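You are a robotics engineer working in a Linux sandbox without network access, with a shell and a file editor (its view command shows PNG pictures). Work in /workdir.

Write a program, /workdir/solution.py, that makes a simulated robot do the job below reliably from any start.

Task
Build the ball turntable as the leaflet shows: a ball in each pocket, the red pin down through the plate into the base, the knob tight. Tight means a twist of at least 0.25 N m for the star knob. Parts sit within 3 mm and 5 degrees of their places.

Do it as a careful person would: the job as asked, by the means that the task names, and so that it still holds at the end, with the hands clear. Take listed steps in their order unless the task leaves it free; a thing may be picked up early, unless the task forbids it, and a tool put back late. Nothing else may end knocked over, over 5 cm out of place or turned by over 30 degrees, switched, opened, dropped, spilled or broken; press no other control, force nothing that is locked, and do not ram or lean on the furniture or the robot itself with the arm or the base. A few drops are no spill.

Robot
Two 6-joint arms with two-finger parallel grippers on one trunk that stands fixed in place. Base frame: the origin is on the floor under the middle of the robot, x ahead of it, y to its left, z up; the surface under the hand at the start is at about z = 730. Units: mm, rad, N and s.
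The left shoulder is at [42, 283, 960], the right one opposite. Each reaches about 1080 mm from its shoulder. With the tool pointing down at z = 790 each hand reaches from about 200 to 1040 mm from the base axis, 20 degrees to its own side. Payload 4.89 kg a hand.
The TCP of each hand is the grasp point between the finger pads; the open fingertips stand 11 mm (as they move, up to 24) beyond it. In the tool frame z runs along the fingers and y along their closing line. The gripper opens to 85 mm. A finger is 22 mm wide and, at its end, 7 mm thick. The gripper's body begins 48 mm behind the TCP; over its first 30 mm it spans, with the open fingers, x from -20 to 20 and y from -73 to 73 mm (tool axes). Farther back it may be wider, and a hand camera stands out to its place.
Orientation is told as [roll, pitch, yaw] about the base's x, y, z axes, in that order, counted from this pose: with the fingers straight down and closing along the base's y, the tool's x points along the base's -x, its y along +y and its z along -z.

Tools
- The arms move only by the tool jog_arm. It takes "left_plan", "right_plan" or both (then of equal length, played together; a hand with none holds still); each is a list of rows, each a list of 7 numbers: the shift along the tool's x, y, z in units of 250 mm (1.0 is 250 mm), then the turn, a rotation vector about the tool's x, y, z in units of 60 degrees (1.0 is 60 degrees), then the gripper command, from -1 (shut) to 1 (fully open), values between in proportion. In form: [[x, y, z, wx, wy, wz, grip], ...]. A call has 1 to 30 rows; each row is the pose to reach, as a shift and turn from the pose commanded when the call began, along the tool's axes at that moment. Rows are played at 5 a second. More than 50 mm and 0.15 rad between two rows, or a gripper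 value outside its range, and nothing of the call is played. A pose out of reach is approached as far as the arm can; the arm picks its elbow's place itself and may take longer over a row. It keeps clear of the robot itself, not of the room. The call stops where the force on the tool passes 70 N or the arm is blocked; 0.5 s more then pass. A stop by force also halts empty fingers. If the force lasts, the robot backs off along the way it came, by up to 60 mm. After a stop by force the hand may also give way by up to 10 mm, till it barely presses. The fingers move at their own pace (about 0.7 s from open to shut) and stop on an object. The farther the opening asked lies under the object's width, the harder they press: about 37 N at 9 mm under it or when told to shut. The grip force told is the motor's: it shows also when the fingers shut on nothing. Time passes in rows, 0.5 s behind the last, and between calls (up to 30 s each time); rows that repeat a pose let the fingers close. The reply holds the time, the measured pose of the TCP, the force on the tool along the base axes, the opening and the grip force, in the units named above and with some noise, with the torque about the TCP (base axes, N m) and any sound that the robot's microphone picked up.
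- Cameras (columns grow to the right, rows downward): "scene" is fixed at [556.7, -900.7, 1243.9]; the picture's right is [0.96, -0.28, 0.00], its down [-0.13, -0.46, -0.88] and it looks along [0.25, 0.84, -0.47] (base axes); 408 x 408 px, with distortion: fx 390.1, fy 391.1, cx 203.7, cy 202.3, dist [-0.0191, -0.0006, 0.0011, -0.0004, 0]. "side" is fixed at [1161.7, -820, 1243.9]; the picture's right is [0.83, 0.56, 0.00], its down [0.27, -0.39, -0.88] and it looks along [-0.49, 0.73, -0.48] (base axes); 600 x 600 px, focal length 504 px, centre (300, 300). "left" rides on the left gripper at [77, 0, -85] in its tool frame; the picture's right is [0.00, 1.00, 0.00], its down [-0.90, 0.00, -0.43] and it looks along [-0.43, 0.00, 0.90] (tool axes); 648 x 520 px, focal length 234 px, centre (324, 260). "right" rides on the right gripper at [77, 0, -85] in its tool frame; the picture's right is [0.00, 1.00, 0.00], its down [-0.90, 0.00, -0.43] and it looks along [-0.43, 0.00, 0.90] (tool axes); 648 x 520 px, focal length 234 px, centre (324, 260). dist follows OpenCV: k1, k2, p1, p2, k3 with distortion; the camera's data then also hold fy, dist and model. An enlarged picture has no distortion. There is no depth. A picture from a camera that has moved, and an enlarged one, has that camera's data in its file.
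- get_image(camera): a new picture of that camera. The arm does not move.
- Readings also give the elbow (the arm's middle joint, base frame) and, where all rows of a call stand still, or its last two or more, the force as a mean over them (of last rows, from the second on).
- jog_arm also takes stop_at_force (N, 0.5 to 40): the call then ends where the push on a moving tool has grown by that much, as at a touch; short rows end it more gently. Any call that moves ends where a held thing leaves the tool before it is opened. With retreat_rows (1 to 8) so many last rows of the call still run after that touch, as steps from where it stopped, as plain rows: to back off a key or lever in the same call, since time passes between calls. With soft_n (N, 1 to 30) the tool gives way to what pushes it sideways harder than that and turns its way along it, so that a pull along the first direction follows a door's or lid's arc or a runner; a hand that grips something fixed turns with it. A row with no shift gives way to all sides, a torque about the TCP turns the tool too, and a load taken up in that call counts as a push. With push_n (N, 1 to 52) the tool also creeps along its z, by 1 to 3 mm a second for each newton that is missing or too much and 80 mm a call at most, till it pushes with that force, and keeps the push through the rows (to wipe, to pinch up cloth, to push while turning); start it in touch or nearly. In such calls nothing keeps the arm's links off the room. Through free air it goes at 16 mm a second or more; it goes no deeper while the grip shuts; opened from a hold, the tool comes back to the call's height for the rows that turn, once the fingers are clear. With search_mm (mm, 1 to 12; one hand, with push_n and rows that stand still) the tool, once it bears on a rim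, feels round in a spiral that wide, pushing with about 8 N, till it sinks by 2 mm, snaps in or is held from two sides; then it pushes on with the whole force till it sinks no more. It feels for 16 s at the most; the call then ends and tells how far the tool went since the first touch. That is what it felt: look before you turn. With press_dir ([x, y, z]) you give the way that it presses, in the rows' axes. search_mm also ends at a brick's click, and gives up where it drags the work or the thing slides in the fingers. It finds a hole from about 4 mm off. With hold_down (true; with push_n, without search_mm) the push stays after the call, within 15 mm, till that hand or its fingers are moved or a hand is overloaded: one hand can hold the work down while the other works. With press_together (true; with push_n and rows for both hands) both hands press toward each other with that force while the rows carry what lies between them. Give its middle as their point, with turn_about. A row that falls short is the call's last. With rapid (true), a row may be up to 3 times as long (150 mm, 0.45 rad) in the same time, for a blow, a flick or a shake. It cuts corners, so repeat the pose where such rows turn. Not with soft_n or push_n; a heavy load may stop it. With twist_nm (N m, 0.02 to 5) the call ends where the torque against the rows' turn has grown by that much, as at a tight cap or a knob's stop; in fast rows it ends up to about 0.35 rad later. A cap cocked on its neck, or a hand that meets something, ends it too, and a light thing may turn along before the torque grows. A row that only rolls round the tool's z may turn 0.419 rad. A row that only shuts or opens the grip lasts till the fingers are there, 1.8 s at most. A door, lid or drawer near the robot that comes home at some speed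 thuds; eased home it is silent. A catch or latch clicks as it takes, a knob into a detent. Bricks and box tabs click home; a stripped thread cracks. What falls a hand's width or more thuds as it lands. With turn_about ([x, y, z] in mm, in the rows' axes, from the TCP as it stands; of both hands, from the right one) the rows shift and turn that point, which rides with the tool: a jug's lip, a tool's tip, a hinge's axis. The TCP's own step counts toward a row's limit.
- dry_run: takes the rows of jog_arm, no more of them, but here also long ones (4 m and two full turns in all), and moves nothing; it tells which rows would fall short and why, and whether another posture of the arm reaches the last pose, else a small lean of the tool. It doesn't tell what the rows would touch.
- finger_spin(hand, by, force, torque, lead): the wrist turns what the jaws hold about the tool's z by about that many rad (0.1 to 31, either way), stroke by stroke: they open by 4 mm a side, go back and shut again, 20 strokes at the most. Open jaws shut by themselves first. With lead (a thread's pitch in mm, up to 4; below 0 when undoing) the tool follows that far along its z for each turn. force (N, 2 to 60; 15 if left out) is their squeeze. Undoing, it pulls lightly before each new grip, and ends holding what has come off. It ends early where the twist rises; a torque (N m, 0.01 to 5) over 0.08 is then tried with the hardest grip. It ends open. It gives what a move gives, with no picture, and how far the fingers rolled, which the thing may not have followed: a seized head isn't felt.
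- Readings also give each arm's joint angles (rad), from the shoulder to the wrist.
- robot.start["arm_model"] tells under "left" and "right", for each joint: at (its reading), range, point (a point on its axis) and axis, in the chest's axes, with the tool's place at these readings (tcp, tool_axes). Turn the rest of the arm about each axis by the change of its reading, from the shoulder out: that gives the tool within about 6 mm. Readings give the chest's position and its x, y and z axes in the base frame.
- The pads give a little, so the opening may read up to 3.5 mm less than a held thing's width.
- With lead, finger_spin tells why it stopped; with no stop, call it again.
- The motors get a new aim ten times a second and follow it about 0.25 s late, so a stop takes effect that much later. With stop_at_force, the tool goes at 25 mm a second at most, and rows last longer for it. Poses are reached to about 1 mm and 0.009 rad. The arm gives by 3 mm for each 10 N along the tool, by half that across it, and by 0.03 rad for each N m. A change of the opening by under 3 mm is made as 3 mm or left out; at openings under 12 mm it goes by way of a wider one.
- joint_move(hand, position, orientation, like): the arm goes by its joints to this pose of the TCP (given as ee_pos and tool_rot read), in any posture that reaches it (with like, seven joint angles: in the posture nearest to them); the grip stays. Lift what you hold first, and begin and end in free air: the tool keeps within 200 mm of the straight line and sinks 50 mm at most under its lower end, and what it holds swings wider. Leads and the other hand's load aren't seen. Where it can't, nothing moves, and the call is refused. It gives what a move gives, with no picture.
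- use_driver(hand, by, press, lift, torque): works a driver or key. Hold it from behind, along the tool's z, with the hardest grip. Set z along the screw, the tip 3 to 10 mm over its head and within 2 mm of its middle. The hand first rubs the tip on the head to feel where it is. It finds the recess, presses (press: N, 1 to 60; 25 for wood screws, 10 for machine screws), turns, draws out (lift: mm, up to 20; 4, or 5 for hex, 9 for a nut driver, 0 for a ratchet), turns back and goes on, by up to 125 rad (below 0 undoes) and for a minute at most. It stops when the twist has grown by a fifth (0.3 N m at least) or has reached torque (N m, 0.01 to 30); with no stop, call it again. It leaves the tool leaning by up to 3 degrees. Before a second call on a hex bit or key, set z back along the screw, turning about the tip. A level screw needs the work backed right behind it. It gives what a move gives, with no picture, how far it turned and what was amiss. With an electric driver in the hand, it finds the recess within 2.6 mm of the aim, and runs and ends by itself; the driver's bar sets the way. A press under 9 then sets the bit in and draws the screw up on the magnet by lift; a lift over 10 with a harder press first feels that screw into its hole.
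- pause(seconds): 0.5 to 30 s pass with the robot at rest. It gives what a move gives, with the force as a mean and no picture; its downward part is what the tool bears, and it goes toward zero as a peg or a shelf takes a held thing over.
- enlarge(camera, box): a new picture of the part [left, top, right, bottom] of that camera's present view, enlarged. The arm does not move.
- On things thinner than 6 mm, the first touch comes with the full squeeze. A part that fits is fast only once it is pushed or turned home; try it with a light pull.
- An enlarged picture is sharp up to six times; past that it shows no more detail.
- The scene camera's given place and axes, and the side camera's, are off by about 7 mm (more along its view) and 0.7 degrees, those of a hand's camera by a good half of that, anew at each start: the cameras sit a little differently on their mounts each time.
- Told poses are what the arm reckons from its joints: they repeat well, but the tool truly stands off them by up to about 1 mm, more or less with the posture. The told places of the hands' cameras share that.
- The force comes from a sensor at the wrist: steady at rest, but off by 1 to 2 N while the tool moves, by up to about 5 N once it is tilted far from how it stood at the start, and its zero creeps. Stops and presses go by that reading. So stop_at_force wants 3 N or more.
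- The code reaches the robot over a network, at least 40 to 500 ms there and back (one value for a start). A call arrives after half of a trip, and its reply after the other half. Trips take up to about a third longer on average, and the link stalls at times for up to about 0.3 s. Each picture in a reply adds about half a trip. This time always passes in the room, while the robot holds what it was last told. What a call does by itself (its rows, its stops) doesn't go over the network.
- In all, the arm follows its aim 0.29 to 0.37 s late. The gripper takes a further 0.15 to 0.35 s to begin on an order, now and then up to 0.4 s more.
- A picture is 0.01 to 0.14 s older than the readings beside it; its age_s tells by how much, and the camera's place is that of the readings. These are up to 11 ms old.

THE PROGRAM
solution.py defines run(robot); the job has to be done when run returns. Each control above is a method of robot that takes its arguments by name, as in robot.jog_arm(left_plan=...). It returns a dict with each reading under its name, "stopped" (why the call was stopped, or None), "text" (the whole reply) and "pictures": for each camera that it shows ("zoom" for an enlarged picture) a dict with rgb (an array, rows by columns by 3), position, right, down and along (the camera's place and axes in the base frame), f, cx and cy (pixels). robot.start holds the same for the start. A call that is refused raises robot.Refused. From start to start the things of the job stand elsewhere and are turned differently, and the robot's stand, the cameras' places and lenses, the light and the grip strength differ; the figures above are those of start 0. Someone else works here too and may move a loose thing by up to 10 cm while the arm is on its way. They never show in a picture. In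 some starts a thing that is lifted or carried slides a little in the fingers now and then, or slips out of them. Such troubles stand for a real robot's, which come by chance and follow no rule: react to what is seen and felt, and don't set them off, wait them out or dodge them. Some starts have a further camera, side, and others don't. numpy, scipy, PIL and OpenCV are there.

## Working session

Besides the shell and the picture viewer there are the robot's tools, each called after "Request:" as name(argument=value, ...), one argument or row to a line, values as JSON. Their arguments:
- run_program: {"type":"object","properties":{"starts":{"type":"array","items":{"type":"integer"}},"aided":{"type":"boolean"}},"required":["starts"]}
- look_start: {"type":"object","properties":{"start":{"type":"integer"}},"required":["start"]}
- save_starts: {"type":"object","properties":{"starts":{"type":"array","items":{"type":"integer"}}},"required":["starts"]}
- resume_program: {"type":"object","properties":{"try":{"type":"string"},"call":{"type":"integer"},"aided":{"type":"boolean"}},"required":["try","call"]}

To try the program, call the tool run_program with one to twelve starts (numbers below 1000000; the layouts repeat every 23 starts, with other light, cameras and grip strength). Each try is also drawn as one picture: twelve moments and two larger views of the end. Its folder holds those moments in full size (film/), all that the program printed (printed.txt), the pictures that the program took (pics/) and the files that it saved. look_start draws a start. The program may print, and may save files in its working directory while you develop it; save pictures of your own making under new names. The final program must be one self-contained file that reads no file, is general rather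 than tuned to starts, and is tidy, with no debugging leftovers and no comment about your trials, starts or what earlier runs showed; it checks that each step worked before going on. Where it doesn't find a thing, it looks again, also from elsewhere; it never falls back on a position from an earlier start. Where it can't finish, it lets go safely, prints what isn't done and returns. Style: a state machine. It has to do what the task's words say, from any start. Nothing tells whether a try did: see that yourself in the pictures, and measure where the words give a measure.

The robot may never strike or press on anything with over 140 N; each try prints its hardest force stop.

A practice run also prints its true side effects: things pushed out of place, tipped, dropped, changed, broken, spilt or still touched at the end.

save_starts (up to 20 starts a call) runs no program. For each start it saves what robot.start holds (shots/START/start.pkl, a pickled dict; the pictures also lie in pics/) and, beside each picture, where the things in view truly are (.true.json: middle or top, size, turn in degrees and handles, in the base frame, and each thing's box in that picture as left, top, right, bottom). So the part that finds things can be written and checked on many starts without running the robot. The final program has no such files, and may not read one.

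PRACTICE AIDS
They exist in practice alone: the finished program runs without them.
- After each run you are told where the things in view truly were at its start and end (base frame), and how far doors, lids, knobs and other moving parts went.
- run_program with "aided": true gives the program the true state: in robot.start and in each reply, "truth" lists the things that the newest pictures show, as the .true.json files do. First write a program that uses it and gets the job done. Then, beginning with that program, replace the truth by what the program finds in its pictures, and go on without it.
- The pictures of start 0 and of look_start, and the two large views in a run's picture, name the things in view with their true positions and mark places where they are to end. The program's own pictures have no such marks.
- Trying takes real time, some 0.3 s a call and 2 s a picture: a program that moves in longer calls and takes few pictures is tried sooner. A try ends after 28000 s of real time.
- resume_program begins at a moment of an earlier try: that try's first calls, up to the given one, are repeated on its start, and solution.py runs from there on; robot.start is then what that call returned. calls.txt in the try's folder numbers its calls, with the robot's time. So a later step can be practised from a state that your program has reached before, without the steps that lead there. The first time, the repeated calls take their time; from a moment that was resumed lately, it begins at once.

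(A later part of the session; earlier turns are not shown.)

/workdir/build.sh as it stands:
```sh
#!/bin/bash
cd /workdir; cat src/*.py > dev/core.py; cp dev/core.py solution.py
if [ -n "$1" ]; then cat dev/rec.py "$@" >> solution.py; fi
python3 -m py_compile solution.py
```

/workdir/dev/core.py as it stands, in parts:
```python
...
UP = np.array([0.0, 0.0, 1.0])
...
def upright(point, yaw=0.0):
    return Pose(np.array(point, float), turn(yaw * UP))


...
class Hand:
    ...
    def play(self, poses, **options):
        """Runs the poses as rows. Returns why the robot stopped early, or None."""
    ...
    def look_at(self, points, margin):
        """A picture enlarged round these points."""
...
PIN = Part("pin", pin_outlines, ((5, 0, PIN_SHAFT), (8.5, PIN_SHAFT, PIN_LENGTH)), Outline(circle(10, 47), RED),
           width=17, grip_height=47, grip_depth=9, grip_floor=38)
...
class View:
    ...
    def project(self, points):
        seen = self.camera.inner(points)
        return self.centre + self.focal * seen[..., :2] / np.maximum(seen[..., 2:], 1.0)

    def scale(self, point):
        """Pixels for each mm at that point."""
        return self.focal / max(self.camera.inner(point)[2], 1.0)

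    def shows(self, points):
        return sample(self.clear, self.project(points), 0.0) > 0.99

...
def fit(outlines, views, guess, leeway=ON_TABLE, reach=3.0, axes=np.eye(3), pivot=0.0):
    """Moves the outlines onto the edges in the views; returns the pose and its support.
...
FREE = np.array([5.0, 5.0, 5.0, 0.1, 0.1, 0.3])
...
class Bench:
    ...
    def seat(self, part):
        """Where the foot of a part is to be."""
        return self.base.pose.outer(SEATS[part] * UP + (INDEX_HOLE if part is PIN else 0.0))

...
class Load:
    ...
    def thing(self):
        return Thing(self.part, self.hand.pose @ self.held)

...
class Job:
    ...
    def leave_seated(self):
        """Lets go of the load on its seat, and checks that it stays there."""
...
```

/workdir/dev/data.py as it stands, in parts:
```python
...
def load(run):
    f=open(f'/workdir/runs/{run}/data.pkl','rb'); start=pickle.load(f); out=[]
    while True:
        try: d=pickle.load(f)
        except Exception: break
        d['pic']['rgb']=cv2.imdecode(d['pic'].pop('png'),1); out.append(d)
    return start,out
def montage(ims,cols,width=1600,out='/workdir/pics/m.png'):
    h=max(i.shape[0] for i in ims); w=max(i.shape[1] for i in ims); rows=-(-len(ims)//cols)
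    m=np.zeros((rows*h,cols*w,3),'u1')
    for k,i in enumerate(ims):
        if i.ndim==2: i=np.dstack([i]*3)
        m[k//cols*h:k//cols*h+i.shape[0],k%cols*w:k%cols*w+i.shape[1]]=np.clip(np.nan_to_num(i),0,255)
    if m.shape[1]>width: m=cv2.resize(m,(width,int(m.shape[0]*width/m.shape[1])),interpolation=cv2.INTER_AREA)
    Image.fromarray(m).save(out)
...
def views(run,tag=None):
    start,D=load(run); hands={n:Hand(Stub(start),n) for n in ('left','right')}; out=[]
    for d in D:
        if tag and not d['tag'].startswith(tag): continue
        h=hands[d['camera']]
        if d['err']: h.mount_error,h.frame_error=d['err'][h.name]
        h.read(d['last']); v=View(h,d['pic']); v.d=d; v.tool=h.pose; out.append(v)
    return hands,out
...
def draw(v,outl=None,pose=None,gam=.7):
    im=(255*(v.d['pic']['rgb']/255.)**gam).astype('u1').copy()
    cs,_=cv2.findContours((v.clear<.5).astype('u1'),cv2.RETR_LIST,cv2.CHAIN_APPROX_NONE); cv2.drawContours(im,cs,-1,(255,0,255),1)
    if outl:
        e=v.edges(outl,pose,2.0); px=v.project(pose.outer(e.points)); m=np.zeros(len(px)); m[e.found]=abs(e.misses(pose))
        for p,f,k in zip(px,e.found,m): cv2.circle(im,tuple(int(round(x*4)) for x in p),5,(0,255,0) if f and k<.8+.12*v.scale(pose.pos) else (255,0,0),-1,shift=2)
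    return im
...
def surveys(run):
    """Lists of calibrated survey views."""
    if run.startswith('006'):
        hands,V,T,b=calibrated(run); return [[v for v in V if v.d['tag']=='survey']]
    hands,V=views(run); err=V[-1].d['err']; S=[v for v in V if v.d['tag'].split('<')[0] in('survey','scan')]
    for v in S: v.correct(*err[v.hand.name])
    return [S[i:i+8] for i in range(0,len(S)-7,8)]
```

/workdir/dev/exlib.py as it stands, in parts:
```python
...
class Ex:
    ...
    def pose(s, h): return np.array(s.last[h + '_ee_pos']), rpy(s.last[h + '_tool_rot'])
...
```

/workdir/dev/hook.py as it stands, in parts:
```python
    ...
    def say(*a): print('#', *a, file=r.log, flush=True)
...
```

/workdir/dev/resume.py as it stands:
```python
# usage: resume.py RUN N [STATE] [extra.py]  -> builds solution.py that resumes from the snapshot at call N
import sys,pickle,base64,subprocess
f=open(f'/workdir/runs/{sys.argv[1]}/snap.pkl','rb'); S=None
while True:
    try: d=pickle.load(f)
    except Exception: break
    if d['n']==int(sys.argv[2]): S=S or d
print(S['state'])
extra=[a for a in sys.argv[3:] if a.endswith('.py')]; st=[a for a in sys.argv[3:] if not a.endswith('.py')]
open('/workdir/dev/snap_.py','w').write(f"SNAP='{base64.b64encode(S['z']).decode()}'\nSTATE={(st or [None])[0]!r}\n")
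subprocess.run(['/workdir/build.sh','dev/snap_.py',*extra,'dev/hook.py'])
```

```bash
cd /workdir && cat > dev/ev.sh <<'E'
#!/bin/bash
# events of runs
for d in "$@"; do echo "== $d $(grep -c . runs/$d/calls.txt)"; grep -E '^# (PRINT|SLID|MOVED)' runs/$d/log.txt | grep -Ev 'MOVED steel ball \[(8[0-9][0-9]).0, [-0-9.]*, 7(59|60)|MOVED ball cage \[8[45]|MOVED (thrust washer|star knob) \[8[45]..., [-0-9.]*, (79|8)|SLID knob.* \[8[45]..., [-0-9.]*, 8[123]|MOVED index pin \[78' | cut -c3-170 | uniq -c | head -${N:-14}; done
E
chmod +x dev/ev.sh; for s in 46 47 48 49 50 51 52 53 54 55 56 57; do echo "== $s"; grep -E '^# (seen|held).* washer' runs/013_start$s/log.txt | cut -c3-150; grep -m1 '^# loose' runs/013_start$s/log.txt | grep -o "('[a-z]*', [^)]*)" | grep -v ball | sed 's/, np.*//' | tr '\n' ' '; echo; done
cat > dev/t_w2.py <<'E'
from data import *
ims=[]
for s in (46,47,49,52,54,55):
    hands,V=views(f'013_start{s}')
    k=[v for v in V if v.d['tag'].startswith('leave_seated<fit_washer')]
    for v in k[:2]:
        c=[t for t in v.d['truth'] if t['name']=='thrust washer'][0]['centre']
        ims.append(draw(v,washer_outlines,fit(washer_outlines,k[:2],upright([c[0],c[1],793]),FREE)[0]))
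montage(ims,4,1600)
E
cd dev && python3 t_w2.py
```

```text
== 46
seen pick_up washer [ 969.8 -210.4  746. ] moved [-9.4  4.3  0. ] sup 0.13 tilt 0.0 truth- (array([ 8.2, -3.6,  0. ]), 0, 19.0)
('cage', [707, 86, 730], 0.84 ('plate', [879, 106, 730], 0.71 ('pin', [947, -331, 730], 0.94 ('knob', [997, -58, 730], 0.5 
== 47
seen pick_up washer [ 957.9 -209.9  746. ] moved [-1.1  0.1  0. ] sup 0.57 tilt 0.0 truth- (array([0.1, 0.9, 0. ]), 0, -2.0)
seen pick_up washer [ 957.8 -210.1  746. ] moved [-0.1 -0.2  0. ] sup 0.64 tilt 0.0 truth- (array([0.2, 1.1, 0. ]), 0, -2.0)
held washer fit-exp [ 1.5 -0.3 -1.2] tilt 0.3 1.2 truth-exp (array([ 0.2,  0.5, -0.1]), 1, -51.0)
seen see_fitted washer [850.4 -93.  793.2] moved [0.3 0.2 0.2] sup 0.42 tilt 2.8 truth- (array([-0.5, -0. , -0.2]), 0, -51.0)
('cage', [661, 115, 730], 0.83 ('plate', [903, 108, 730], 0.72 ('pin', [742, -423, 730], 0.89 ('washer', [958, -210, 746], 0.63 ('knob', [666, -24, 730], 0.71 
== 48
seen pick_up washer [ 920.1 -102.   746. ] moved [-0.4  0.5  0. ] sup 0.6 tilt 0.0 truth- (array([-0.1, -0. ,  0. ]), 0, -5.0)
seen pick_up washer [ 919.7 -102.3  746. ] moved [-0.4 -0.4  0. ] sup 0.67 tilt 0.0 truth- (array([0.3, 0.3, 0. ]), 0, -5.0)
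held washer fit-exp [ 0.3  1.1 -2.1] tilt 0.2 1.0 truth-exp (array([-0.2,  0.3, -0.9]), 1, -30.0)
seen see_fitted washer [850.   58.2 791.6] moved [ 1.3  0.7 -1.4] sup 0.6 tilt 1.5 truth- (array([-0. , -0.2,  1.4]), 0, -31.0)
('cage', [681, 278, 730], 0.87 ('plate', [919, 240, 730], 0.73 ('pin', [703, -210, 730], 0.69 ('washer', [920, -102, 746], 0.58 ('knob', [668, -11, 730], 0.55 
== 49
seen pick_up washer [ 906.6 -192.1  746. ] moved [-0.5  0.   0. ] sup 0.57 tilt 0.0 truth- (array([0.4, 1.1, 0. ]), 0, 5.0)
seen pick_up washer [ 906.5 -192.4  746. ] moved [-0.2 -0.3  0. ] sup 0.67 tilt 0.0 truth- (array([0.5, 1.4, 0. ]), 0, 5.0)
held washer fit-exp [ 1.  -0.4 -0.8] tilt 0.2 0.8 truth-exp (array([ 1.6,  1.2, -0. ]), 1, -35.0)
seen see_fitted washer [849.  -43.7 794. ] moved [-0.4  0.1  1. ] sup 0.18 tilt 2.8 truth- (array([ 0.9,  1.7, -1. ]), 0, -34.0)
('cage', [650, 126, 730], 0.76 ('plate', [852, 139, 730], 0.72 ('pin', [968, -125, 730], 0.84 ('washer', [907, -192, 746], 0.52 ('knob', [715, -51, 730], 0.56 
== 50
seen pick_up washer [ 923.  -267.8  746. ] moved [-0.9  0.3  0. ] sup 0.55 tilt 0.0 truth- (array([-1. , -0.2,  0. ]), 0, -9.0)
seen pick_up washer [ 922.8 -268.1  746. ] moved [-0.2 -0.3  0. ] sup 0.64 tilt 0.0 truth- (array([-0.8,  0.1,  0. ]), 0, -9.0)
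held washer fit-exp [ 0.9 -0.2 -1.2] tilt 0.3 0.8 truth-exp (array([ 0.2,  0.4, -0.5]), 0, -35.0)
seen see_fitted washer [850.5 -92.2 793.5] moved [-0.1  0.3  0.5] sup 0.51 tilt 3.7 truth- (array([-0.6,  0.2, -0.5]), 0, -33.0)
('cage', [664, 50, 730], 0.76 ('plate', [864, 105, 730], 0.67 ('pin', [988, -59, 730], 0.72 ('washer', [923, -268, 746], 0.64 ('knob', [900, -410, 730], 0.73 
== 51
seen pick_up washer [ 918.4 -224.1  746. ] moved [-0.2  0.5  0. ] sup 0.52 tilt 0.0 truth- (array([-0.4,  1.1,  0. ]), 0, 8.0)
seen pick_up washer [ 918.3 -224.3  746. ] moved [-0.2 -0.2  0. ] sup 0.56 tilt 0.0 truth- (array([-0.3,  1.3,  0. ]), 0, 8.0)
held washer fit-exp [ 0.6  0.1 -1.2] tilt 0.2 1.2 truth-exp (array([-0.4,  0.9,  0.7]), 1, -39.0)
seen see_fitted washer [850.1 -93.2 793. ] moved [-0.1 -0.1 -0. ] sup 0.56 tilt 3.2 truth- (array([-0.2,  1.2,  0. ]), 0, -38.0)
('cage', [663, 18, 730], 0.82 ('plate', [895, 96, 730], 0.7 ('pin', [964, -144, 730], 0.8 ('washer', [918, -224, 746], 0.54 ('knob', [595, -249, 730], 0.76 
== 52
seen pick_up washer [ 910.4 -220.6  746. ] moved [-0.6  0.2  0. ] sup 0.57 tilt 0.0 truth- (array([-0.4,  0.6,  0. ]), 0, 8.0)
seen pick_up washer [ 910.2 -220.7  746. ] moved [-0.3 -0.2  0. ] sup 0.64 tilt 0.0 truth- (array([-0.2,  0.7,  0. ]), 0, 8.0)
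held washer fit-exp [ 1.6 -0.7 -0.5] tilt 0.1 0.4 truth-exp (array([ 0.8,  0.1, -0.1]), 0, -42.0)
seen see_fitted washer [849.6 -42.8 793.6] moved [-0.5  0.4  0.6] sup 0.35 tilt 3.4 truth- (array([ 0.3,  0.7, -0.6]), 0, -41.0)
('cage', [713, 150, 730], 0.86 ('plate', [899, 166, 730], 0.73 ('pin', [778, -325, 730], 0.89 ('washer', [911, -220, 746], 0.69 ('knob', [643, 23, 730], 0.72 
== 53
seen pick_up washer [963.5 -18.1 746. ] moved [-1.2 -0.   0. ] sup 0.62 tilt 0.0 truth- (array([0.5, 0.1, 0. ]), 0, 0.0)
seen pick_up washer [963.5 -18.5 746. ] moved [ 0.  -0.4  0. ] sup 0.73 tilt 0.0 truth- (array([0.5, 0.5, 0. ]), 0, 0.0)
held washer fit-exp [ 0.5 -0.1 -0.5] tilt 0.4 0.9 truth-exp (array([ 0. ,  0.3, -0.3]), 0, -63.0)
seen see_fitted washer [850.1  57.6 792.8] moved [ 0.5  0.6 -0.2] sup 0.47 tilt 3.4 truth- (array([-0.2,  0.4,  0.2]), 0, -64.0)
('cage', [679, 212, 730], 0.93 ('plate', [904, 254, 730], 0.7 ('pin', [709, -1, 730], 0.87 ('washer', [964, -18, 746], 0.5 ('knob', [688, 94, 730], 0.78 
== 54
seen pick_up washer [909.9 -88.  746. ] moved [-1.   0.2  0. ] sup 0.63 tilt 0.0 truth- (array([ 1.1, -0. ,  0. ]), 0, 14.0)
seen pick_up washer [910.1 -87.7 746. ] moved [0.2 0.3 0. ] sup 0.75 tilt 0.0 truth- (array([ 0.9, -0.3,  0. ]), 0, 14.0)
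held washer fit-exp [ 0.5 -0.3 -0.3] tilt 0.2 0.7 truth-exp (array([ 1.1, -0.1,  1. ]), 0, 84.0)
seen see_fitted washer [849.9  57.3 793. ] moved [ 0.6 -0.1  0. ] sup 0.32 tilt 3.3 truth- (array([ 0. ,  0.7, -0. ]), 0, 85.0)
('cage', [696, 150, 730], 0.85 ('plate', [879, 252, 730], 0.72 ('pin', [895, -277, 730], 0.79 ('washer', [910, -88, 746], 0.74 ('knob', [605, 11, 730], 0.82 
== 55
seen pick_up washer [ 932.6 -209.4  746. ] moved [-0.9  0.   0. ] sup 0.39 tilt 0.0 truth- (array([ 0.4, -0.6,  0. ]), 0, -1.0)
seen pick_up washer [ 932.6 -209.3  746. ] moved [-0.   0.1  0. ] sup 0.62 tilt 0.0 truth- (array([ 0.4, -0.7,  0. ]), 0, -1.0)
held washer fit-exp [ 0.   0.1 -0.5] tilt 0.1 0.3 truth-exp (array([ 0.2, -0.8, -0.1]), 1, -41.0)
seen see_fitted washer [849.3 -42.4 793.9] moved [-0.5 -0.2  0.9] sup 0.21 tilt 2.5 truth- (array([ 0.6, -0.6, -0.9]), 0, -40.0)
('cage', [673, 182, 730], 0.89 ('plate', [851, 146, 730], 0.81 ('pin', [777, -352, 730], 0.84 ('washer', [933, -209, 746], 0.66 ('knob', [710, 76, 730], 0.77 
== 56
seen pick_up washer [ 938.2 -228.4  746. ] moved [-1.2  0.3  0. ] sup 0.56 tilt 0.0 truth- (array([ 0.8, -0.6,  0. ]), 0, 23.0)
seen pick_up washer [ 938.2 -228.2  746. ] moved [0.  0.2 0. ] sup 0.73 tilt 0.0 truth- (array([ 0.8, -0.8,  0. ]), 0, 23.0)
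held washer fit-exp [ 0.8 -0.7 -1.1] tilt 0.1 1.0 truth-exp (array([ 0.3, -0.5, -0.1]), 1, 71.0)
seen see_fitted washer [849.6 -92.7 793.9] moved [-0.   0.2  0.9] sup 0.43 tilt 4.7 truth- (array([ 0.2, -0.3, -0.9]), 0, 71.0)
('cage', [710, 165, 730], 0.83 ('plate', [904, 107, 730], 0.74 ('pin', [694, -178, 730], 0.88 ('washer', [939, -228, 746], 0.65 ('knob', [646, -75, 730], 0.71 
== 57
seen pick_up washer [927.  -81.1 746. ] moved [-0.8 -0.3  0. ] sup 0.58 tilt 0.0 truth- (array([1. , 0.1, 0. ]), 0, 0.0)
seen pick_up washer [927.  -81.1 746. ] moved [-0.  0.  0.] sup 0.65 tilt 0.0 truth- (array([1. , 0.1, 0. ]), 0, 0.0)
held washer fit-exp [ 0.7  0.5 -1.7] tilt 0.3 1.2 truth-exp (array([ 0.8, -0.2, -0.2]), 0, -21.0)
seen see_fitted washer [849.   58.  793.1] moved [-0.2  0.8  0.1] sup 0.48 tilt 3.6 truth- (array([ 0.8, -0. , -0.1]), 0, -20.0)
('cage', [770, 269, 730], 0.87 ('plate', [936, 266, 730], 0.69 ('pin', [753, -50, 730], 0.81 ('washer', [927, -80, 746], 0.7 ('knob', [703, -245, 730], 0.76 
```

View /workdir/pics/m.png

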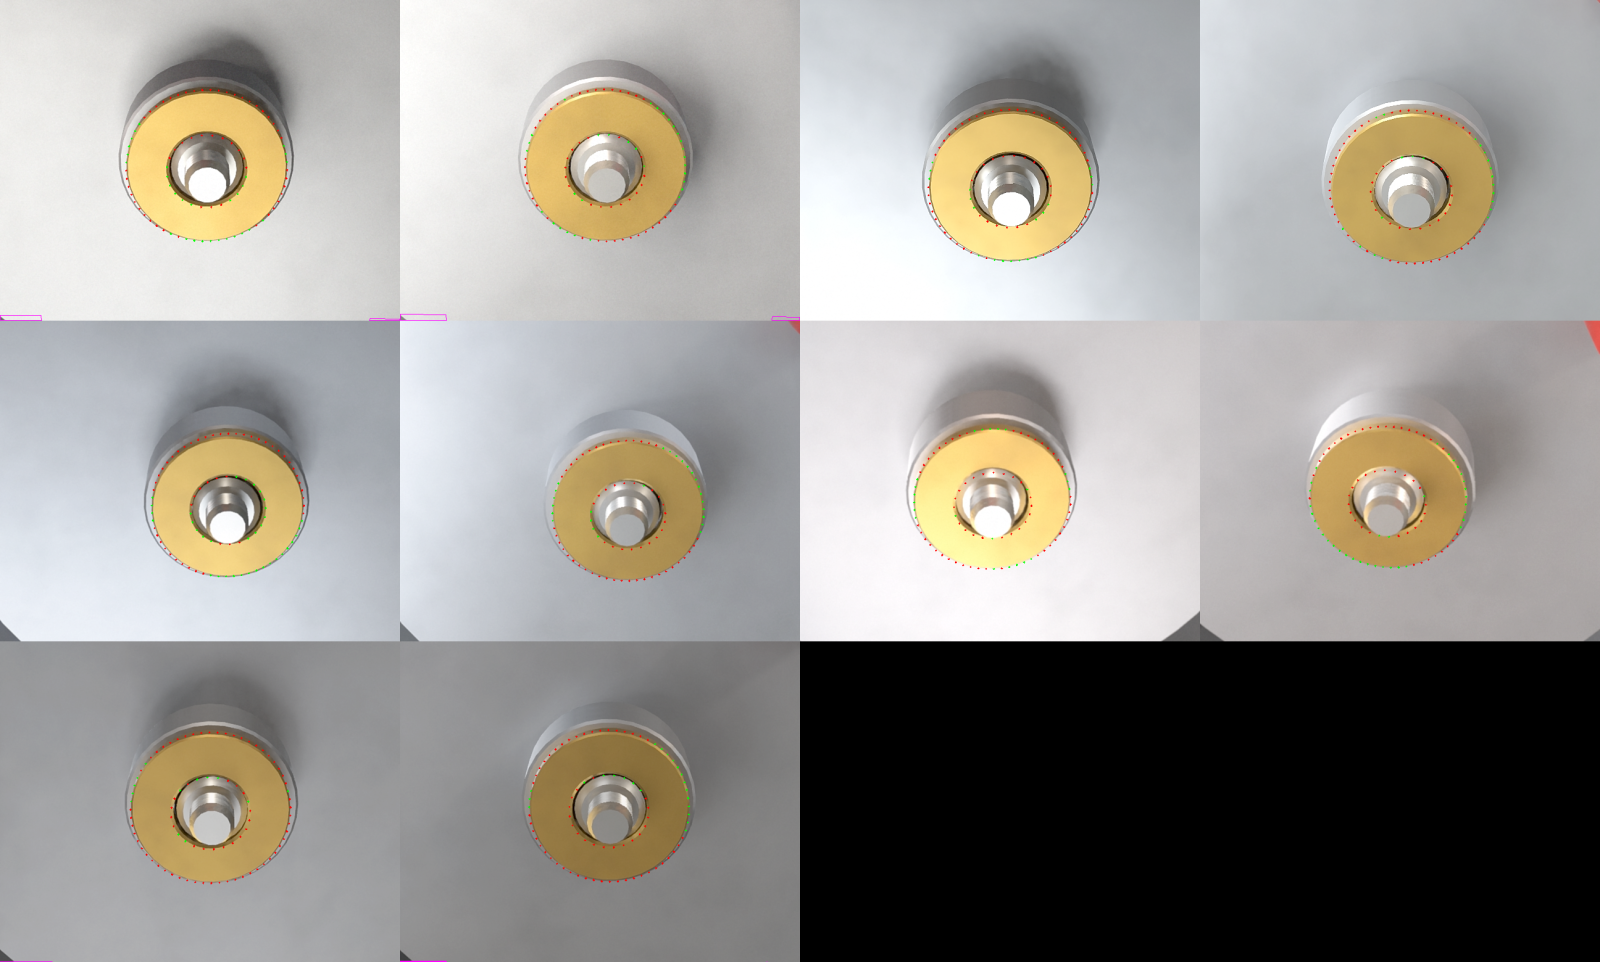

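```bash
cd /workdir && cat > dev/t_w2.py <<'E'
from data import *
ims=[]
def crop(v,c,r,size=260):
    p=v.project(np.array(c,float)); h=r*v.scale(np.array(c,float)); k=size/2/h
    M=np.array([[k,0,size/2-k*p[0]],[0,k,size/2-k*p[1]]]); return cv2.warpAffine((255*(v.d['pic']['rgb']/255.)**.8).astype('u1'),M,(size,size),flags=cv2.INTER_CUBIC)
for v in surveys('013_start46')[0]:
    if v.shows(np.array([978,-214,750.])): ims.append(crop(v,[978,-214,748],45))
ims=ims[:6]
for s in (47,49,55,54):
    hands,V=views(f'013_start{s}')
    i=[k for k,v in enumerate(V) if v.d['tag'].startswith('see<fit_washer')][0]
    for v in V[i-2:i+1]:
        c=[t for t in v.d['truth'] if t['name']=='thrust washer'][0]['centre']; ims.append(crop(v,c,27))
montage(ims,6,1600)
E
cd dev && python3 t_w2.py
```

```text
(no output)
```

View /workdir/pics/m.png

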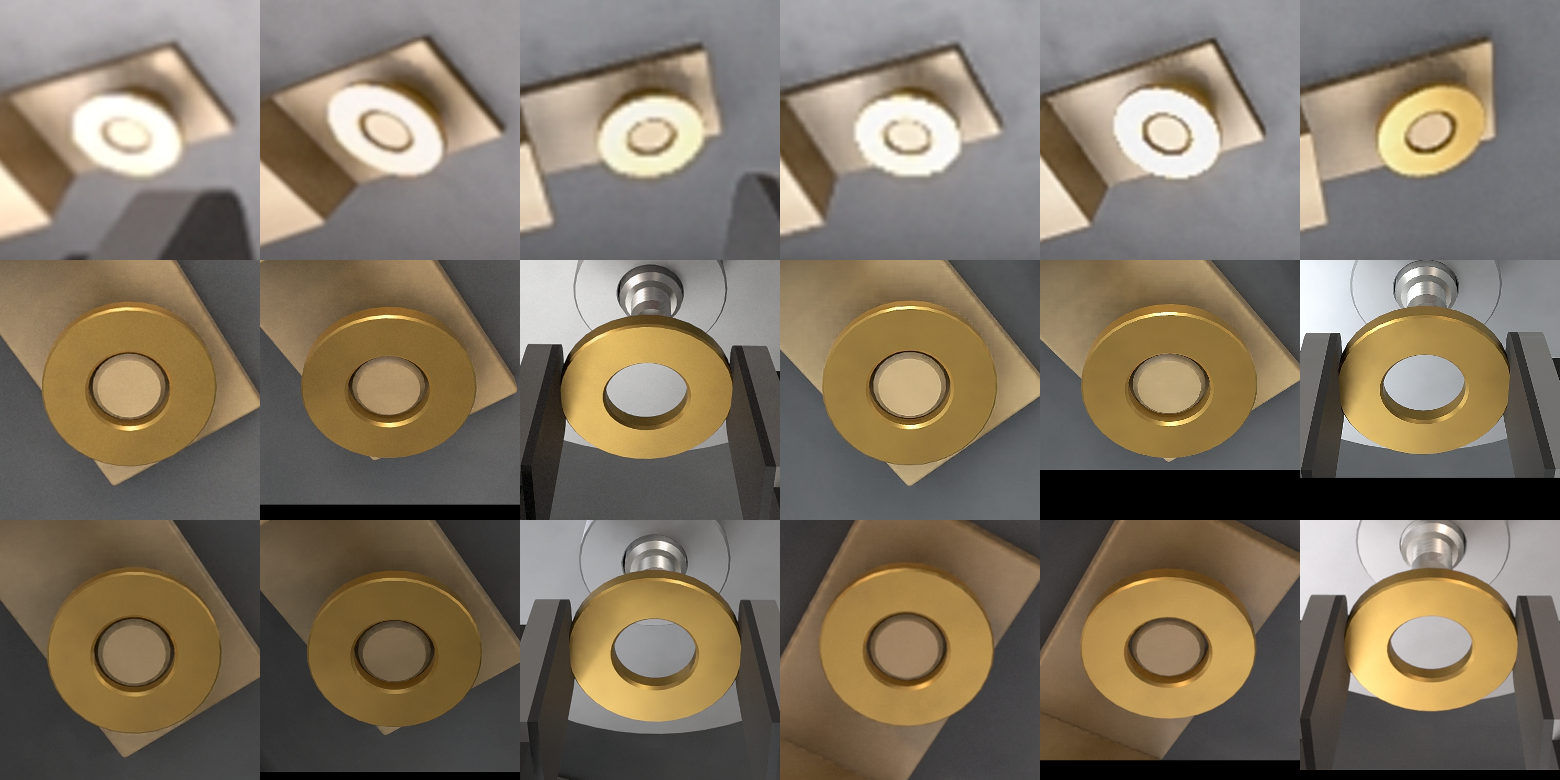

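```bash
cd /workdir && for s in 50 52; do echo == $s; awk '/STATE fit_pin/{p=1} /STATE take/{p=0} p' runs/013_start$s/log.txt | grep -v enlarge | cut -c1-200 | head -24; done; echo; awk '/STATE start_knob/{p=1} p' runs/013_start47/log.txt | grep -v enlarge | cut -c1-330 | head -24
```

```text
== 50
# STATE fit_pin 244
245 612.5  {'right': 12} [779.6, -95.4, 879.6] [0.0, -0.344, 0.41] F [0.8, 1.1, -0.2] M [-0.14, 0.1, -0.02] w 16.7 36.2 
# held pin fit-exp [-0.4 -0.2  0.2] tilt 0.4 0.4 truth-exp (array([-0.4, -0.1, -0.5]), 0, 143.0)
# seen see_turntable base [850.8 -92.4 730. ] moved [0.2 0.1 0. ] sup 0.99 tilt 0.0 truth- (array([-0.8, -0.6,  0. ]), 0, -90.0)
248 616.1  {'right': 6, 'stop_at_force': 8.0} [780.6, -95.1, 844.3] [0.0, -0.346, 0.41] F [0.3, 0.9, 0.1] M [-0.13, 0.05, -0.01] w 16.7 35.8 
249 618.4  {'right': 7, 'stop_at_force': 8.0} [780.4, -95.0, 827.7] [0.0, -0.344, 0.41] F [0.2, 1.2, 0.2] M [-0.16, 0.08, -0.02] w 16.7 35.2 
250 620.1  {'right': 3, 'stop_at_force': 8.0} [780.1, -95.0, 817.4] [0.0, -0.344, 0.41] F [0.3, 1.2, 0.2] M [-0.17, 0.09, -0.02] w 16.7 35.7 
251 622.0  {'right': 6, 'stop_at_force': 8.0} [780.0, -94.8, 811.6] [0.0, -0.353, 0.419] F [0.4, 1.1, -0.2] M [-0.14, 0.04, -0.04] w 16.7 35.7 stopped in row 5 (right hand): the force on the tool chan
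# PRINT fit_pin: the pin stops 8 mm short of its place
# STATE recover 251
252 623.9 pause {'seconds': 1.0} [779.9, -94.8, 811.6] [0.0, -0.353, 0.419] F [0.7, 1.1, -0.3] M [-0.15, 0.09, -0.03] w 16.7 36.0 
253 625.5  {'right': 3} [780.0, -94.7, 821.7] [0.0, -0.353, 0.419] F [0.3, 0.9, -0.1] M [-0.12, 0.05, -0.02] w 16.7 35.9 
254 627.2  {'right': 3} [780.0, -94.7, 879.5] [0.0, -0.353, 0.419] F [0.6, 0.8, -0.3] M [-0.1, 0.07, -0.02] w 16.7 35.8 
# STATE fit_pin 254
255 628.6  {'right': 2} [780.0, -94.6, 879.4] [-0.009, -0.344, 0.423] F [0.4, 0.8, -0.1] M [-0.11, 0.05, -0.02] w 16.7 36.0 
# held pin fit-exp [ 0.1 -0.1  0.1] tilt 0.5 1.2 truth-exp (array([ 0.5,  0.5, -0.5]), 1, 143.0)
# seen see_turntable base [851.1 -92.5 730. ] moved [ 0.3 -0.1  0. ] sup 0.97 tilt 0.0 truth- (array([-1.1, -0.5,  0. ]), 0, -90.0)
258 632.2  {'right': 6, 'stop_at_force': 8.0} [780.2, -94.6, 844.0] [-0.009, -0.361, 0.42] F [0.4, 1.0, 0.2] M [-0.14, 0.06, -0.01] w 16.7 35.5 
259 634.6  {'right': 7, 'stop_at_force': 8.0} [779.9, -94.9, 827.0] [-0.009, -0.361, 0.42] F [0.5, 0.8, 0.2] M [-0.11, 0.09, 0.0] w 16.7 35.6 
260 636.2  {'right': 3, 'stop_at_force': 8.0} [779.9, -94.4, 816.8] [0.002, -0.361, 0.417] F [0.3, 1.0, 0.1] M [-0.14, 0.04, -0.02] w 16.7 34.8 
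261 638.1  {'right': 6, 'stop_at_force': 8.0} [779.8, -94.7, 811.4] [0.0, -0.359, 0.419] F [0.7, 0.5, -0.4] M [-0.11, 0.06, 0.0] w 16.7 35.7 stopped in row 5 (right hand): the force on the tool change
# PRINT fit_pin: the pin stops 8 mm short of its place
# STATE recover 261
262 639.9 pause {'seconds': 1.0} [779.7, -94.6, 811.7] [0.0, -0.361, 0.419] F [0.6, 0.8, -0.3] M [-0.11, 0.07, -0.01] w 16.7 35.7 
== 52
# STATE fit_pin 232
233 577.7  {'right': 15} [785.9, -42.7, 876.9] [0.005, -0.007, 0.227] F [0.3, -0.3, -1.3] M [0.03, 0.02, -0.02] w 16.7 37.6 
# held pin fit-exp [-0.7 -0.7 -0.3] tilt 0.4 0.5 truth-exp (array([-0. ,  0.5, -0.1]), 1, 119.0)
# seen see_turntable base [850.5 -43.4 730. ] moved [0.  0.1 0. ] sup 0.94 tilt 0.0 truth- (array([-0.5,  0.4,  0. ]), 0, -90.0)
236 581.8  {'right': 6, 'stop_at_force': 8.0} [786.3, -42.0, 842.2] [-0.007, -0.007, 0.227] F [0.1, -0.3, -0.4] M [0.04, 0.0, 0.01] w 16.7 37.6 
237 584.4  {'right': 7, 'stop_at_force': 8.0} [785.7, -41.7, 825.1] [-0.007, -0.005, 0.227] F [-0.5, 0.1, -1.0] M [-0.02, -0.02, 0.02] w 16.7 37.8 
238 586.0  {'right': 3, 'stop_at_force': 8.0} [785.5, -42.2, 815.9] [-0.007, -0.005, 0.225] F [0.0, 0.4, -1.7] M [-0.08, 0.05, 0.0] w 16.7 38.1 
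239 588.1  {'right': 7, 'stop_at_force': 8.0} [785.9, -41.7, 810.0] [-0.002, -0.009, 0.227] F [0.2, 0.4, -1.5] M [-0.06, 0.02, 0.0] w 16.7 37.8 stopped in row 6 (right hand): the force on the tool cha
# PRINT fit_pin: the pin stops 8 mm short of its place
# STATE recover 239
240 590.2 pause {'seconds': 1.0} [785.9, -41.8, 810.0] [-0.002, -0.007, 0.227] F [0.3, 0.6, -1.6] M [-0.09, 0.03, 0.0] w 16.7 37.6 
241 591.9  {'right': 3} [785.7, -41.7, 819.7] [-0.002, -0.007, 0.227] F [0.2, -0.1, -1.7] M [0.01, 0.01, -0.03] w 16.7 37.8 
242 593.6  {'right': 3} [785.8, -41.8, 877.7] [-0.002, -0.007, 0.227] F [0.2, -0.3, -1.2] M [0.03, 0.02, -0.01] w 16.7 38.0 
# STATE fit_pin 242
243 595.6  {'right': 3} [785.9, -41.7, 877.4] [-0.002, -0.007, 0.443] F [0.3, -0.1, -1.3] M [0.0, 0.03, -0.01] w 16.7 37.8 
# held pin fit-exp [0.1 0.4 0.2] tilt 0.1 1.4 truth-exp (array([ 0.4,  1.5, -0.3]), 1, 130.0)
# seen see_turntable base [850.7 -43.2 730. ] moved [0.2 0.3 0. ] sup 0.93 tilt 0.0 truth- (array([-0.7,  0.2,  0. ]), 0, -90.0)
246 599.8  {'right': 6, 'stop_at_force': 8.0} [785.0, -42.9, 842.4] [0.0, -0.037, 0.443] F [0.2, 0.1, -1.1] M [-0.02, 0.01, 0.02] w 16.7 37.6 
247 602.3  {'right': 7, 'stop_at_force': 8.0} [784.8, -42.5, 824.7] [0.0, -0.037, 0.443] F [0.7, 0.5, -0.7] M [-0.07, 0.07, 0.0] w 16.7 37.9 
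248 604.0  {'right': 3, 'stop_at_force': 8.0} [785.0, -42.4, 815.9] [-0.005, -0.03, 0.443] F [0.3, -0.1, -1.3] M [0.01, 0.03, 0.01] w 16.7 38.9 
249 606.5  {'right': 7, 'stop_at_force': 8.0} [784.7, -42.3, 801.3] [-0.005, -0.03, 0.443] F [0.3, 0.3, 0.5] M [-0.01, 0.1, 0.0] w 16.7 38.1 
250 608.8  {'right': 4} [784.6, -42.5, 800.7] [-0.005, -0.03, 0.443] F [0.3, 0.3, 0.6] M [-0.07, 0.06, 0.0] w 27.7 0.0 
# MOVED index pin [785.0, -45.0, 770.0] 133.0 4 last [786. -42. 770.]
251 610.5  {'right': 3} [785.2, -42.7, 810.5] [-0.005, -0.03, 0.443] F [0.1, -0.2, -0.9] M [0.02, 0.0, -0.01] w 27.7 0.0 

# STATE start_knob 271
272 606.9  {'right': 19} [850.1, -93.2, 848.4] [0.0, -0.002, 2.267] F [-0.6, -0.1, 0.3] M [0.03, -0.1, -0.02] w 43.2 40.7 
# held knob fit-exp [ 0.8 -0.7 -0.3] tilt 0.2 0.3 truth-exp (array([ 0. ,  0. , -0.6]), 0, 25.0)
# seen see_turntable base [850.3 -93.3 730. ] moved [ 0.2 -0.1  0. ] sup 1.0 tilt 0.0 truth- (array([-0.3,  0.3,  0. ]), 0, -90.0)
275 608.9  {'right': 3} [849.5, -92.8, 840.8] [0.0, -0.002, 2.265] F [0.7, 0.7, 0.0] M [-0.09, 0.07, -0.01] w 43.2 40.1 
276 610.4  {'right': 10, 'stop_at_force': 4.0} [849.5, -92.8, 837.0] [0.0, -0.002, 2.265] F [0.1, 0.7, 1.2] M [-0.04, 0.02, -0.02] w 43.2 39.7 stopped in row 4 (right hand): the force on the tool changed by as much as was asked; the commanded pose now lies on the row's line, as far along as the tool got
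277 614.4  {'right': 16, 'push_n': 4.0} [849.5, -92.6, 836.4] [-0.002, 0.0, -0.138] F [0.5, 0.3, 3.5] M [0.0, 0.06, 0.02] w 43.2 39.9 
278 618.3  {'right': 16, 'push_n': 4.0} [849.6, -92.5, 835.9] [-0.002, -0.002, -2.532] F [0.9, 0.3, 4.2] M [-0.03, 0.1, 0.03] w 43.2 39.4 
279 619.8  {'right': 3} [849.6, -92.5, 835.9] [0.0, 0.0, -2.534] F [3.0, 0.1, -2.2] M [0.03, 0.01, -0.03] w 43.2 39.7 
280 621.2  {'right': 3} [849.6, -92.5, 835.9] [0.0, 0.002, -2.532] F [0.3, 0.1, 1.0] M [0.02, 0.06, -0.01] w 43.2 39.6 
# STATE tighten 280
281 687.5 finger_spin {'hand': 'right', 'by': 31.0, 'force': 15.0, 'torque': 0.6, 'lead': 1.5} [849.7, -92.4, 833.9] [0.0, -0.002, -2.353] F [-0.1, 0.5, 0.1] M [-0.04, -0.02, -0.03] w 64.4 0.0  fingers rolled: 15.533 strokes: 6
# MOVED star knob [850.0, -93.0, 813.0] -60.0 0 last [850. -93. 818.]
282 761.8 finger_spin {'hand': 'right', 'by': 31.0, 'force': 15.0, 'torque': 0.6, 'lead': 1.5} [850.1, -92.5, 832.2] [-0.007, -0.007, -0.106] F [1.1, 0.7, 0.5] M [-0.1, 0.14, -0.04] w 64.4 0.0 the twist at the wrist rose to the torque asked for fingers rolled: 14.312 strokes: 7
283 763.1  {'right': 3} [850.3, -92.4, 841.8] [-0.007, -0.007, -0.106] F [-0.3, 0.0, -0.5] M [0.03, -0.01, -0.04] w 64.4 0.0 
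284 764.3  {'right': 2} [850.0, -92.7, 858.8] [-0.007, -0.007, -0.106] F [0.2, 0.2, 0.3] M [-0.01, 0.05, -0.04] w 64.4 0.1 
285 765.9  {'right': 4} [852.0, -92.8, 917.0] [0.0, -0.002, 0.241] F [-0.2, 0.8, 0.5] M [-0.09, -0.03, -0.05] w 64.4 0.1 
287 768.1  {'right': 6} [796.4, -106.6, 899.3] [-0.002, -0.613, 0.234] F [-0.5, 1.7, -0.2] M [-0.14, -0.05, -0.17] w 64.4 0.0 
# seen see_fitted knob [849.4 -92.9 796.9] moved [-0.9  0.4 -0.1] sup 0.69 tilt 0.3 truth- (array([ 0.6, -0.1, -0.4]), 0, -171.0)
# STATE straighten_pin 288
289 769.9  {'right': 3} [782.8, -109.3, 849.4] [0.005, -0.578, 0.23] F [0.2, 1.5, 0.5] M [-0.18, 0.08, -0.14] w 85.1 0.0 
291 772.2  {'right': 6} [845.1, -94.4, 871.3] [-0.002, 0.002, 0.234] F [0.3, -0.5, 0.8] M [0.09, 0.05, -0.03] w 85.1 0.1 
# seen see_turntable base [848.9 -93.3 730. ] moved [-1.4 -0.   0. ] sup 0.65 tilt 0.0 truth- (array([1.1, 0.3, 0. ]), 0, -90.0)
# seen straighten_pin pin [784.2 -93.4 739.9] moved [ 0.4 -0.2 -0.5] sup 0.67 tilt 0.2 truth- (array([-0.2,  0.4, -0.2]), 0, 40.0)
```

```bash
cd /workdir && for s in 47 48 50 51 53 56 57; do echo == $s; awk '/STATE start_knob/{p=1} /STATE straighten/{p=0} p' runs/013_start$s/log.txt | grep -E "push_n|finger_spin|stop_at_force': 4|^[0-9]+ [0-9.]+  \{'(right|left)': 3\}" | sed -E "s/\{[^}]*\}//; s/M \[[^]]*\]//; s/stopped in row.*/STOP/; s/the twist at the wrist/TW/" | cut -c1-150 | sed -n 2,9p; done; grep -h '^# held' runs/013*/log.txt | awk '{print $3}' | sort | uniq -c;  grep -h '^# held' runs/013*/log.txt | grep -v washer | cut -c8-60 | sort | awk 'NR%3==0'
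cat > dev/x.py <<'E'
def EXPERIMENT(job, r, say):
    hand = job.load.hand
    down = hand.aim.rot.T @ -UP
    say(hand.play([hand.aim] * 3, push_n=8.0, search_mm=3.0, press_dir=[float(x) for x in down]))
    hand.look_at(job.bench.seat(PIN), 40.)
    say([t for t in r.truth if 'pin' in t['name'] or 'plate' in t['name']], job.load.thing.pose.pos, job.bench.seat(PIN))
    job.leave_seated()
    say([t for t in r.truth if 'pin' in t['name'] or 'plate' in t['name']])
E
python3 dev/resume.py 013_start50 251 dev/x.py
```

```text
== 47
276 610.4   [849.5, -92.8, 837.0] [0.0, -0.002, 2.265] F [0.1, 0.7, 1.2]  w 43.2 39.7 STOP
277 614.4   [849.5, -92.6, 836.4] [-0.002, 0.0, -0.138] F [0.5, 0.3, 3.5]  w 43.2 39.9 
278 618.3   [849.6, -92.5, 835.9] [-0.002, -0.002, -2.532] F [0.9, 0.3, 4.2]  w 43.2 39.4 
279 619.8   [849.6, -92.5, 835.9] [0.0, 0.0, -2.534] F [3.0, 0.1, -2.2]  w 43.2 39.7 
280 621.2   [849.6, -92.5, 835.9] [0.0, 0.002, -2.532] F [0.3, 0.1, 1.0]  w 43.2 39.6 
281 687.5 finger_spin  [849.7, -92.4, 833.9] [0.0, -0.002, -2.353] F [-0.1, 0.5, 0.1]  w 64.4 0.0  fingers rolled: 15.533 strokes: 6
282 761.8 finger_spin  [850.1, -92.5, 832.2] [-0.007, -0.007, -0.106] F [1.1, 0.7, 0.5]  w 64.4 0.0 TW rose to the torque asked for fingers rolled: 14
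283 763.1   [850.3, -92.4, 841.8] [-0.007, -0.007, -0.106] F [-0.3, 0.0, -0.5]  w 64.4 0.0 
== 48
277 584.9   [849.8, 57.7, 838.7] [0.009, -0.008, 1.746] F [-0.3, 1.5, 0.6]  w 43.3 31.6 STOP
278 589.0   [850.6, 56.7, 837.8] [0.009, 0.005, -0.653] F [1.0, -0.5, 3.0]  w 43.3 31.7 
279 593.1   [849.1, 57.3, 837.5] [-0.002, 0.002, -3.056] F [-4.4, 0.8, 2.7]  w 43.3 32.0 
280 594.5   [849.2, 57.3, 837.5] [-0.002, 0.002, -3.056] F [-3.0, 0.2, -0.8]  w 43.3 31.5 
281 596.0   [849.2, 57.3, 837.5] [-0.002, 0.0, -3.056] F [-4.7, 0.7, 3.6]  w 43.3 31.7 
282 665.0 finger_spin  [849.4, 57.7, 834.8] [-0.01, -0.009, -2.89] F [0.6, 0.7, 0.3]  w 64.4 0.0  fingers rolled: 15.533 strokes: 6
283 741.5 finger_spin  [850.0, 57.5, 833.6] [0.003, 0.01, -0.709] F [0.2, 0.9, 0.2]  w 64.4 0.0 TW rose to the torque asked for fingers rolled: 14.364
284 743.0   [850.0, 57.3, 844.1] [0.003, 0.009, -0.709] F [0.3, 1.1, -0.5]  w 64.4 0.0 
== 50
334 759.8   [849.5, -92.1, 836.3] [0.002, -0.004, 2.267] F [-0.4, 0.8, 0.5]  w 43.2 35.9 STOP
335 764.0   [850.8, -92.7, 835.8] [0.0, -0.003, -0.134] F [0.3, -1.6, 3.5]  w 43.2 36.0 
336 768.3   [849.4, -93.0, 835.3] [0.004, -0.002, -2.534] F [-0.7, -1.7, 2.4]  w 43.2 35.6 
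337 769.9   [849.4, -93.0, 835.3] [0.003, -0.002, -2.536] F [-0.2, -2.0, -1.4]  w 43.2 35.9 
338 771.5   [849.3, -93.0, 835.3] [0.003, 0.0, -2.536] F [-1.3, -2.0, 1.9]  w 43.2 35.3 
339 839.1 finger_spin  [851.0, -92.0, 833.1] [0.005, 0.004, -2.358] F [-0.4, 0.7, 0.8]  w 64.0 0.1  fingers rolled: 15.533 strokes: 6
340 915.7 finger_spin  [850.8, -92.8, 829.6] [0.004, -0.005, -0.145] F [-0.3, 0.7, 1.3]  w 64.0 0.0 TW rose to the torque asked for fingers rolled: 14
341 917.4   [850.7, -92.7, 839.6] [0.004, -0.005, -0.145] F [-0.4, 0.8, 0.9]  w 64.0 0.1 
== 51
287 638.7   [850.2, -93.0, 836.4] [0.002, -0.005, 2.267] F [-0.1, -0.6, 0.7]  w 43.2 36.6 STOP
288 642.7   [850.7, -93.2, 835.9] [0.0, -0.004, -0.131] F [-1.7, -0.9, 2.8]  w 43.2 36.5 
289 646.8   [850.1, -93.1, 835.4] [0.002, 0.0, -2.531] F [0.1, -2.2, 3.1]  w 43.2 36.1 
290 648.5   [850.1, -93.1, 835.4] [-0.002, 0.0, -2.531] F [-5.5, 0.2, -1.4]  w 43.2 36.6 
291 649.9   [850.2, -93.1, 835.4] [-0.005, -0.002, -2.531] F [-2.4, 0.7, 3.0]  w 43.2 36.8 
292 717.1 finger_spin  [849.2, -93.2, 832.1] [0.0, 0.001, -2.361] F [0.1, -0.8, -0.1]  w 64.0 0.1  fingers rolled: 15.533 strokes: 6
293 791.2 finger_spin  [850.3, -93.0, 829.2] [-0.003, -0.009, -0.146] F [0.0, -0.6, 0.0]  w 64.0 0.0 TW rose to the torque asked for fingers rolled: 1
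294 792.6   [850.2, -93.1, 839.0] [-0.003, -0.009, -0.146] F [0.1, -0.3, -0.8]  w 64.0 0.0 
== 53
305 649.6   [849.9, 57.8, 836.9] [0.001, -0.005, 1.747] F [-0.7, 1.2, -0.3]  w 43.2 37.2 STOP
306 653.6   [850.8, 56.3, 836.2] [0.004, -0.003, -0.653] F [0.8, -0.8, 5.2]  w 43.2 37.0 
307 657.6   [849.0, 56.9, 835.7] [0.0, -0.002, -3.056] F [-4.8, 0.2, 4.2]  w 43.2 36.6 
308 659.0   [849.0, 56.9, 835.7] [0.002, -0.002, -3.056] F [-2.1, -1.1, -2.3]  w 43.2 37.1 
309 660.4   [849.0, 56.9, 835.7] [0.002, -0.002, -3.056] F [-3.2, -2.5, 1.4]  w 43.2 36.3 
310 729.9 finger_spin  [849.4, 56.7, 833.0] [-0.005, 0.003, -2.888] F [-0.9, 0.1, -0.5]  w 63.9 0.0  fingers rolled: 15.533 strokes: 6
311 805.9 finger_spin  [849.8, 57.1, 831.3] [0.003, 0.002, -0.667] F [-0.7, 0.8, -0.4]  w 64.4 0.2 TW rose to the torque asked for fingers rolled: 14.
312 807.3   [850.0, 57.0, 841.8] [0.003, 0.002, -0.667] F [-0.4, 0.6, -0.8]  w 64.4 0.0 
== 56
279 628.0   [850.4, -92.4, 836.1] [0.003, -0.001, 2.267] F [0.6, 1.4, 1.1]  w 43.2 31.3 STOP
280 632.0   [849.0, -91.9, 835.7] [0.003, 0.0, -0.124] F [-5.1, 2.4, 2.3]  w 43.2 31.7 
281 636.0   [850.4, -91.5, 834.9] [0.0, 0.004, -2.527] F [-3.1, 6.1, 4.3]  w 43.2 31.6 
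282 637.4   [850.4, -91.4, 834.9] [0.0, 0.002, -2.529] F [1.8, 4.0, -3.1]  w 43.2 32.0 
283 638.8   [850.4, -91.5, 834.8] [0.0, 0.002, -2.529] F [-0.8, 5.7, 2.5]  w 43.2 31.7 
284 704.5 finger_spin  [849.8, -92.1, 832.2] [-0.004, 0.004, -2.349] F [0.1, 0.3, 0.7]  w 64.0 0.1  fingers rolled: 15.533 strokes: 6
285 781.8 finger_spin  [849.8, -92.0, 830.0] [0.005, -0.005, -0.169] F [0.4, 0.1, 0.6]  w 64.0 0.1 TW rose to the torque asked for fingers rolled: 14.
286 783.2   [849.9, -92.0, 839.9] [0.005, -0.005, -0.169] F [0.4, 0.7, 0.2]  w 64.0 0.1 
== 57
292 642.5   [850.1, 57.6, 836.1] [0.007, -0.007, 1.745] F [0.2, 0.3, 1.1]  w 43.2 29.0 STOP
293 646.6   [849.9, 57.8, 835.6] [0.005, 0.01, -0.651] F [-3.1, -0.9, 2.7]  w 43.2 28.8 
294 650.7   [850.2, 57.8, 835.1] [-0.002, -0.002, -3.051] F [-1.8, 1.2, 2.9]  w 43.2 28.3 
295 652.2   [850.2, 57.8, 835.1] [0.0, -0.002, -3.051] F [-0.4, 1.1, -2.4]  w 43.2 29.1 
296 653.7   [850.3, 57.8, 835.0] [-0.002, -0.003, -3.051] F [-1.3, 2.8, 3.4]  w 43.2 28.7 
297 722.2 finger_spin  [849.7, 58.6, 832.0] [-0.009, -0.004, -2.879] F [-0.1, 0.1, 1.0]  w 64.1 0.1  fingers rolled: 15.533 strokes: 6
298 799.2 finger_spin  [849.6, 58.4, 829.1] [0.003, 0.005, -0.681] F [0.0, 0.1, -0.2]  w 64.1 0.1 TW rose to the torque asked for fingers rolled: 14.2
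299 800.7   [849.5, 58.4, 839.4] [0.003, 0.005, -0.681] F [0.1, 0.3, 0.5]  w 64.1 0.0 
     12 cage
      8 knob
     18 pin
     12 plate
     11 washer
cage fit-exp [ 0.3 -0.7 -0.4] tilt 0.1 0.2 truth-exp 
cage fit-exp [-0.  -0.1 -0.3] tilt 0.3 0.2 truth-exp 
cage fit-exp [-0.2  0.3  0. ] tilt 0.1 0.1 truth-exp 
cage fit-exp [-0.7  0.   0.1] tilt 0.2 0.1 truth-exp 
knob fit-exp [ 0.8 -0.7 -0.3] tilt 0.2 0.3 truth-exp 
knob fit-exp [-0.3  0.2  0.3] tilt 0.2 0.5 truth-exp 
pin fit-exp [ 0.1 -0.1  0.1] tilt 0.5 1.2 truth-exp (
pin fit-exp [-0.  -0.1  0.2] tilt 0.1 0.5 truth-exp (
pin fit-exp [-0.2  0.1  0.4] tilt 0.3 0.5 truth-exp (
pin fit-exp [-0.2 -0.2  0. ] tilt 0.0 0.4 truth-exp (
pin fit-exp [-0.4 -0.2  0.2] tilt 0.4 0.4 truth-exp (
pin fit-exp [-0.7 -0.9  0.6] tilt 0.1 0.3 truth-exp (
plate fit-exp [ 0.1  0.7 -0. ] tilt 0.2 0.1 truth-exp
plate fit-exp [-0.3  0.5  0.3] tilt 0.3 0.4 truth-exp
plate fit-exp [-0.5  0.6 -0. ] tilt 0.1 0.3 truth-exp
plate fit-exp [-0.8  0.6  0.3] tilt 0.2 0.5 truth-exp
recover
```

Request:
resume_program(
  try="013_start50",
  call=251,
  aided=true,
)

```text
start 50: the program ran to its end; ended at 647 s after 9 calls; force stops 0; side effects: none; picture: runs/014_start50/film.png
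truly, at the start (base frame, mm): ball cage middle [663.0, 51.0, 739.0], turned 65.0 degrees; steel ball middle [657.0, -91.0, 740.0], turned 60.0 degrees; steel ball middle [829.0, -378.0, 740.0], turned -4.0 degrees; steel ball middle [976.0, -169.0, 740.0], turned 20.0 degrees; steel ball middle [974.0, -309.0, 740.0], turned 174.0 degrees; steel ball middle [745.0, -125.0, 740.0], turned -92.0 degrees; steel ball middle [706.0, -385.0, 740.0], turned -143.0 degrees; steel ball middle [665.0, -131.0, 740.0], turned -9.0 degrees; steel ball middle [1014.0, -370.0, 740.0], turned 114.0 degrees; turntable plate middle [863.0, 106.0, 742.0], turned 110.0 degrees; thrust washer middle [922.0, -268.0, 748.0], turned -9.0 degrees; index pin middle [988.0, -59.0, 759.0], turned 143.0 degrees; star knob middle [899.0, -410.0, 743.0], turned 139.0 degrees; ball holder middle [770.0, -268.0, 735.0], turned -90.0 degrees
truly, at the end (base frame, mm): ball cage middle [850.0, -93.0, 759.0], turned 134.0 degrees; steel ball middle [852.0, -51.0, 759.0], turned 101.0 degrees; steel ball middle [881.0, -65.0, 759.0], turned 64.0 degrees; steel ball middle [891.0, -94.0, 759.0], turned 145.0 degrees; steel ball middle [879.0, -123.0, 759.0], turned -115.0 degrees; steel ball middle [849.0, -133.0, 759.0], turned -11.0 degrees; steel ball middle [822.0, -62.0, 759.0], turned -31.0 degrees; steel ball middle [809.0, -91.0, 759.0], turned 108.0 degrees; steel ball middle [821.0, -120.0, 759.0], turned 135.0 degrees; turntable plate middle [850.0, -92.0, 781.0], turned -90.0 degrees; thrust washer middle [922.0, -268.0, 748.0], turned -9.0 degrees; index pin middle [785.0, -93.0, 770.0], turned 141.0 degrees; star knob middle [899.0, -410.0, 743.0], turned 139.0 degrees; turntable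 base middle [850.0, -92.0, 768.0], turned -90.0 degrees; ball holder middle [770.0, -268.0, 735.0], turned -90.0 degrees; pin block middle [918.0, -297.0, 745.0], turned -99.0 degrees
```

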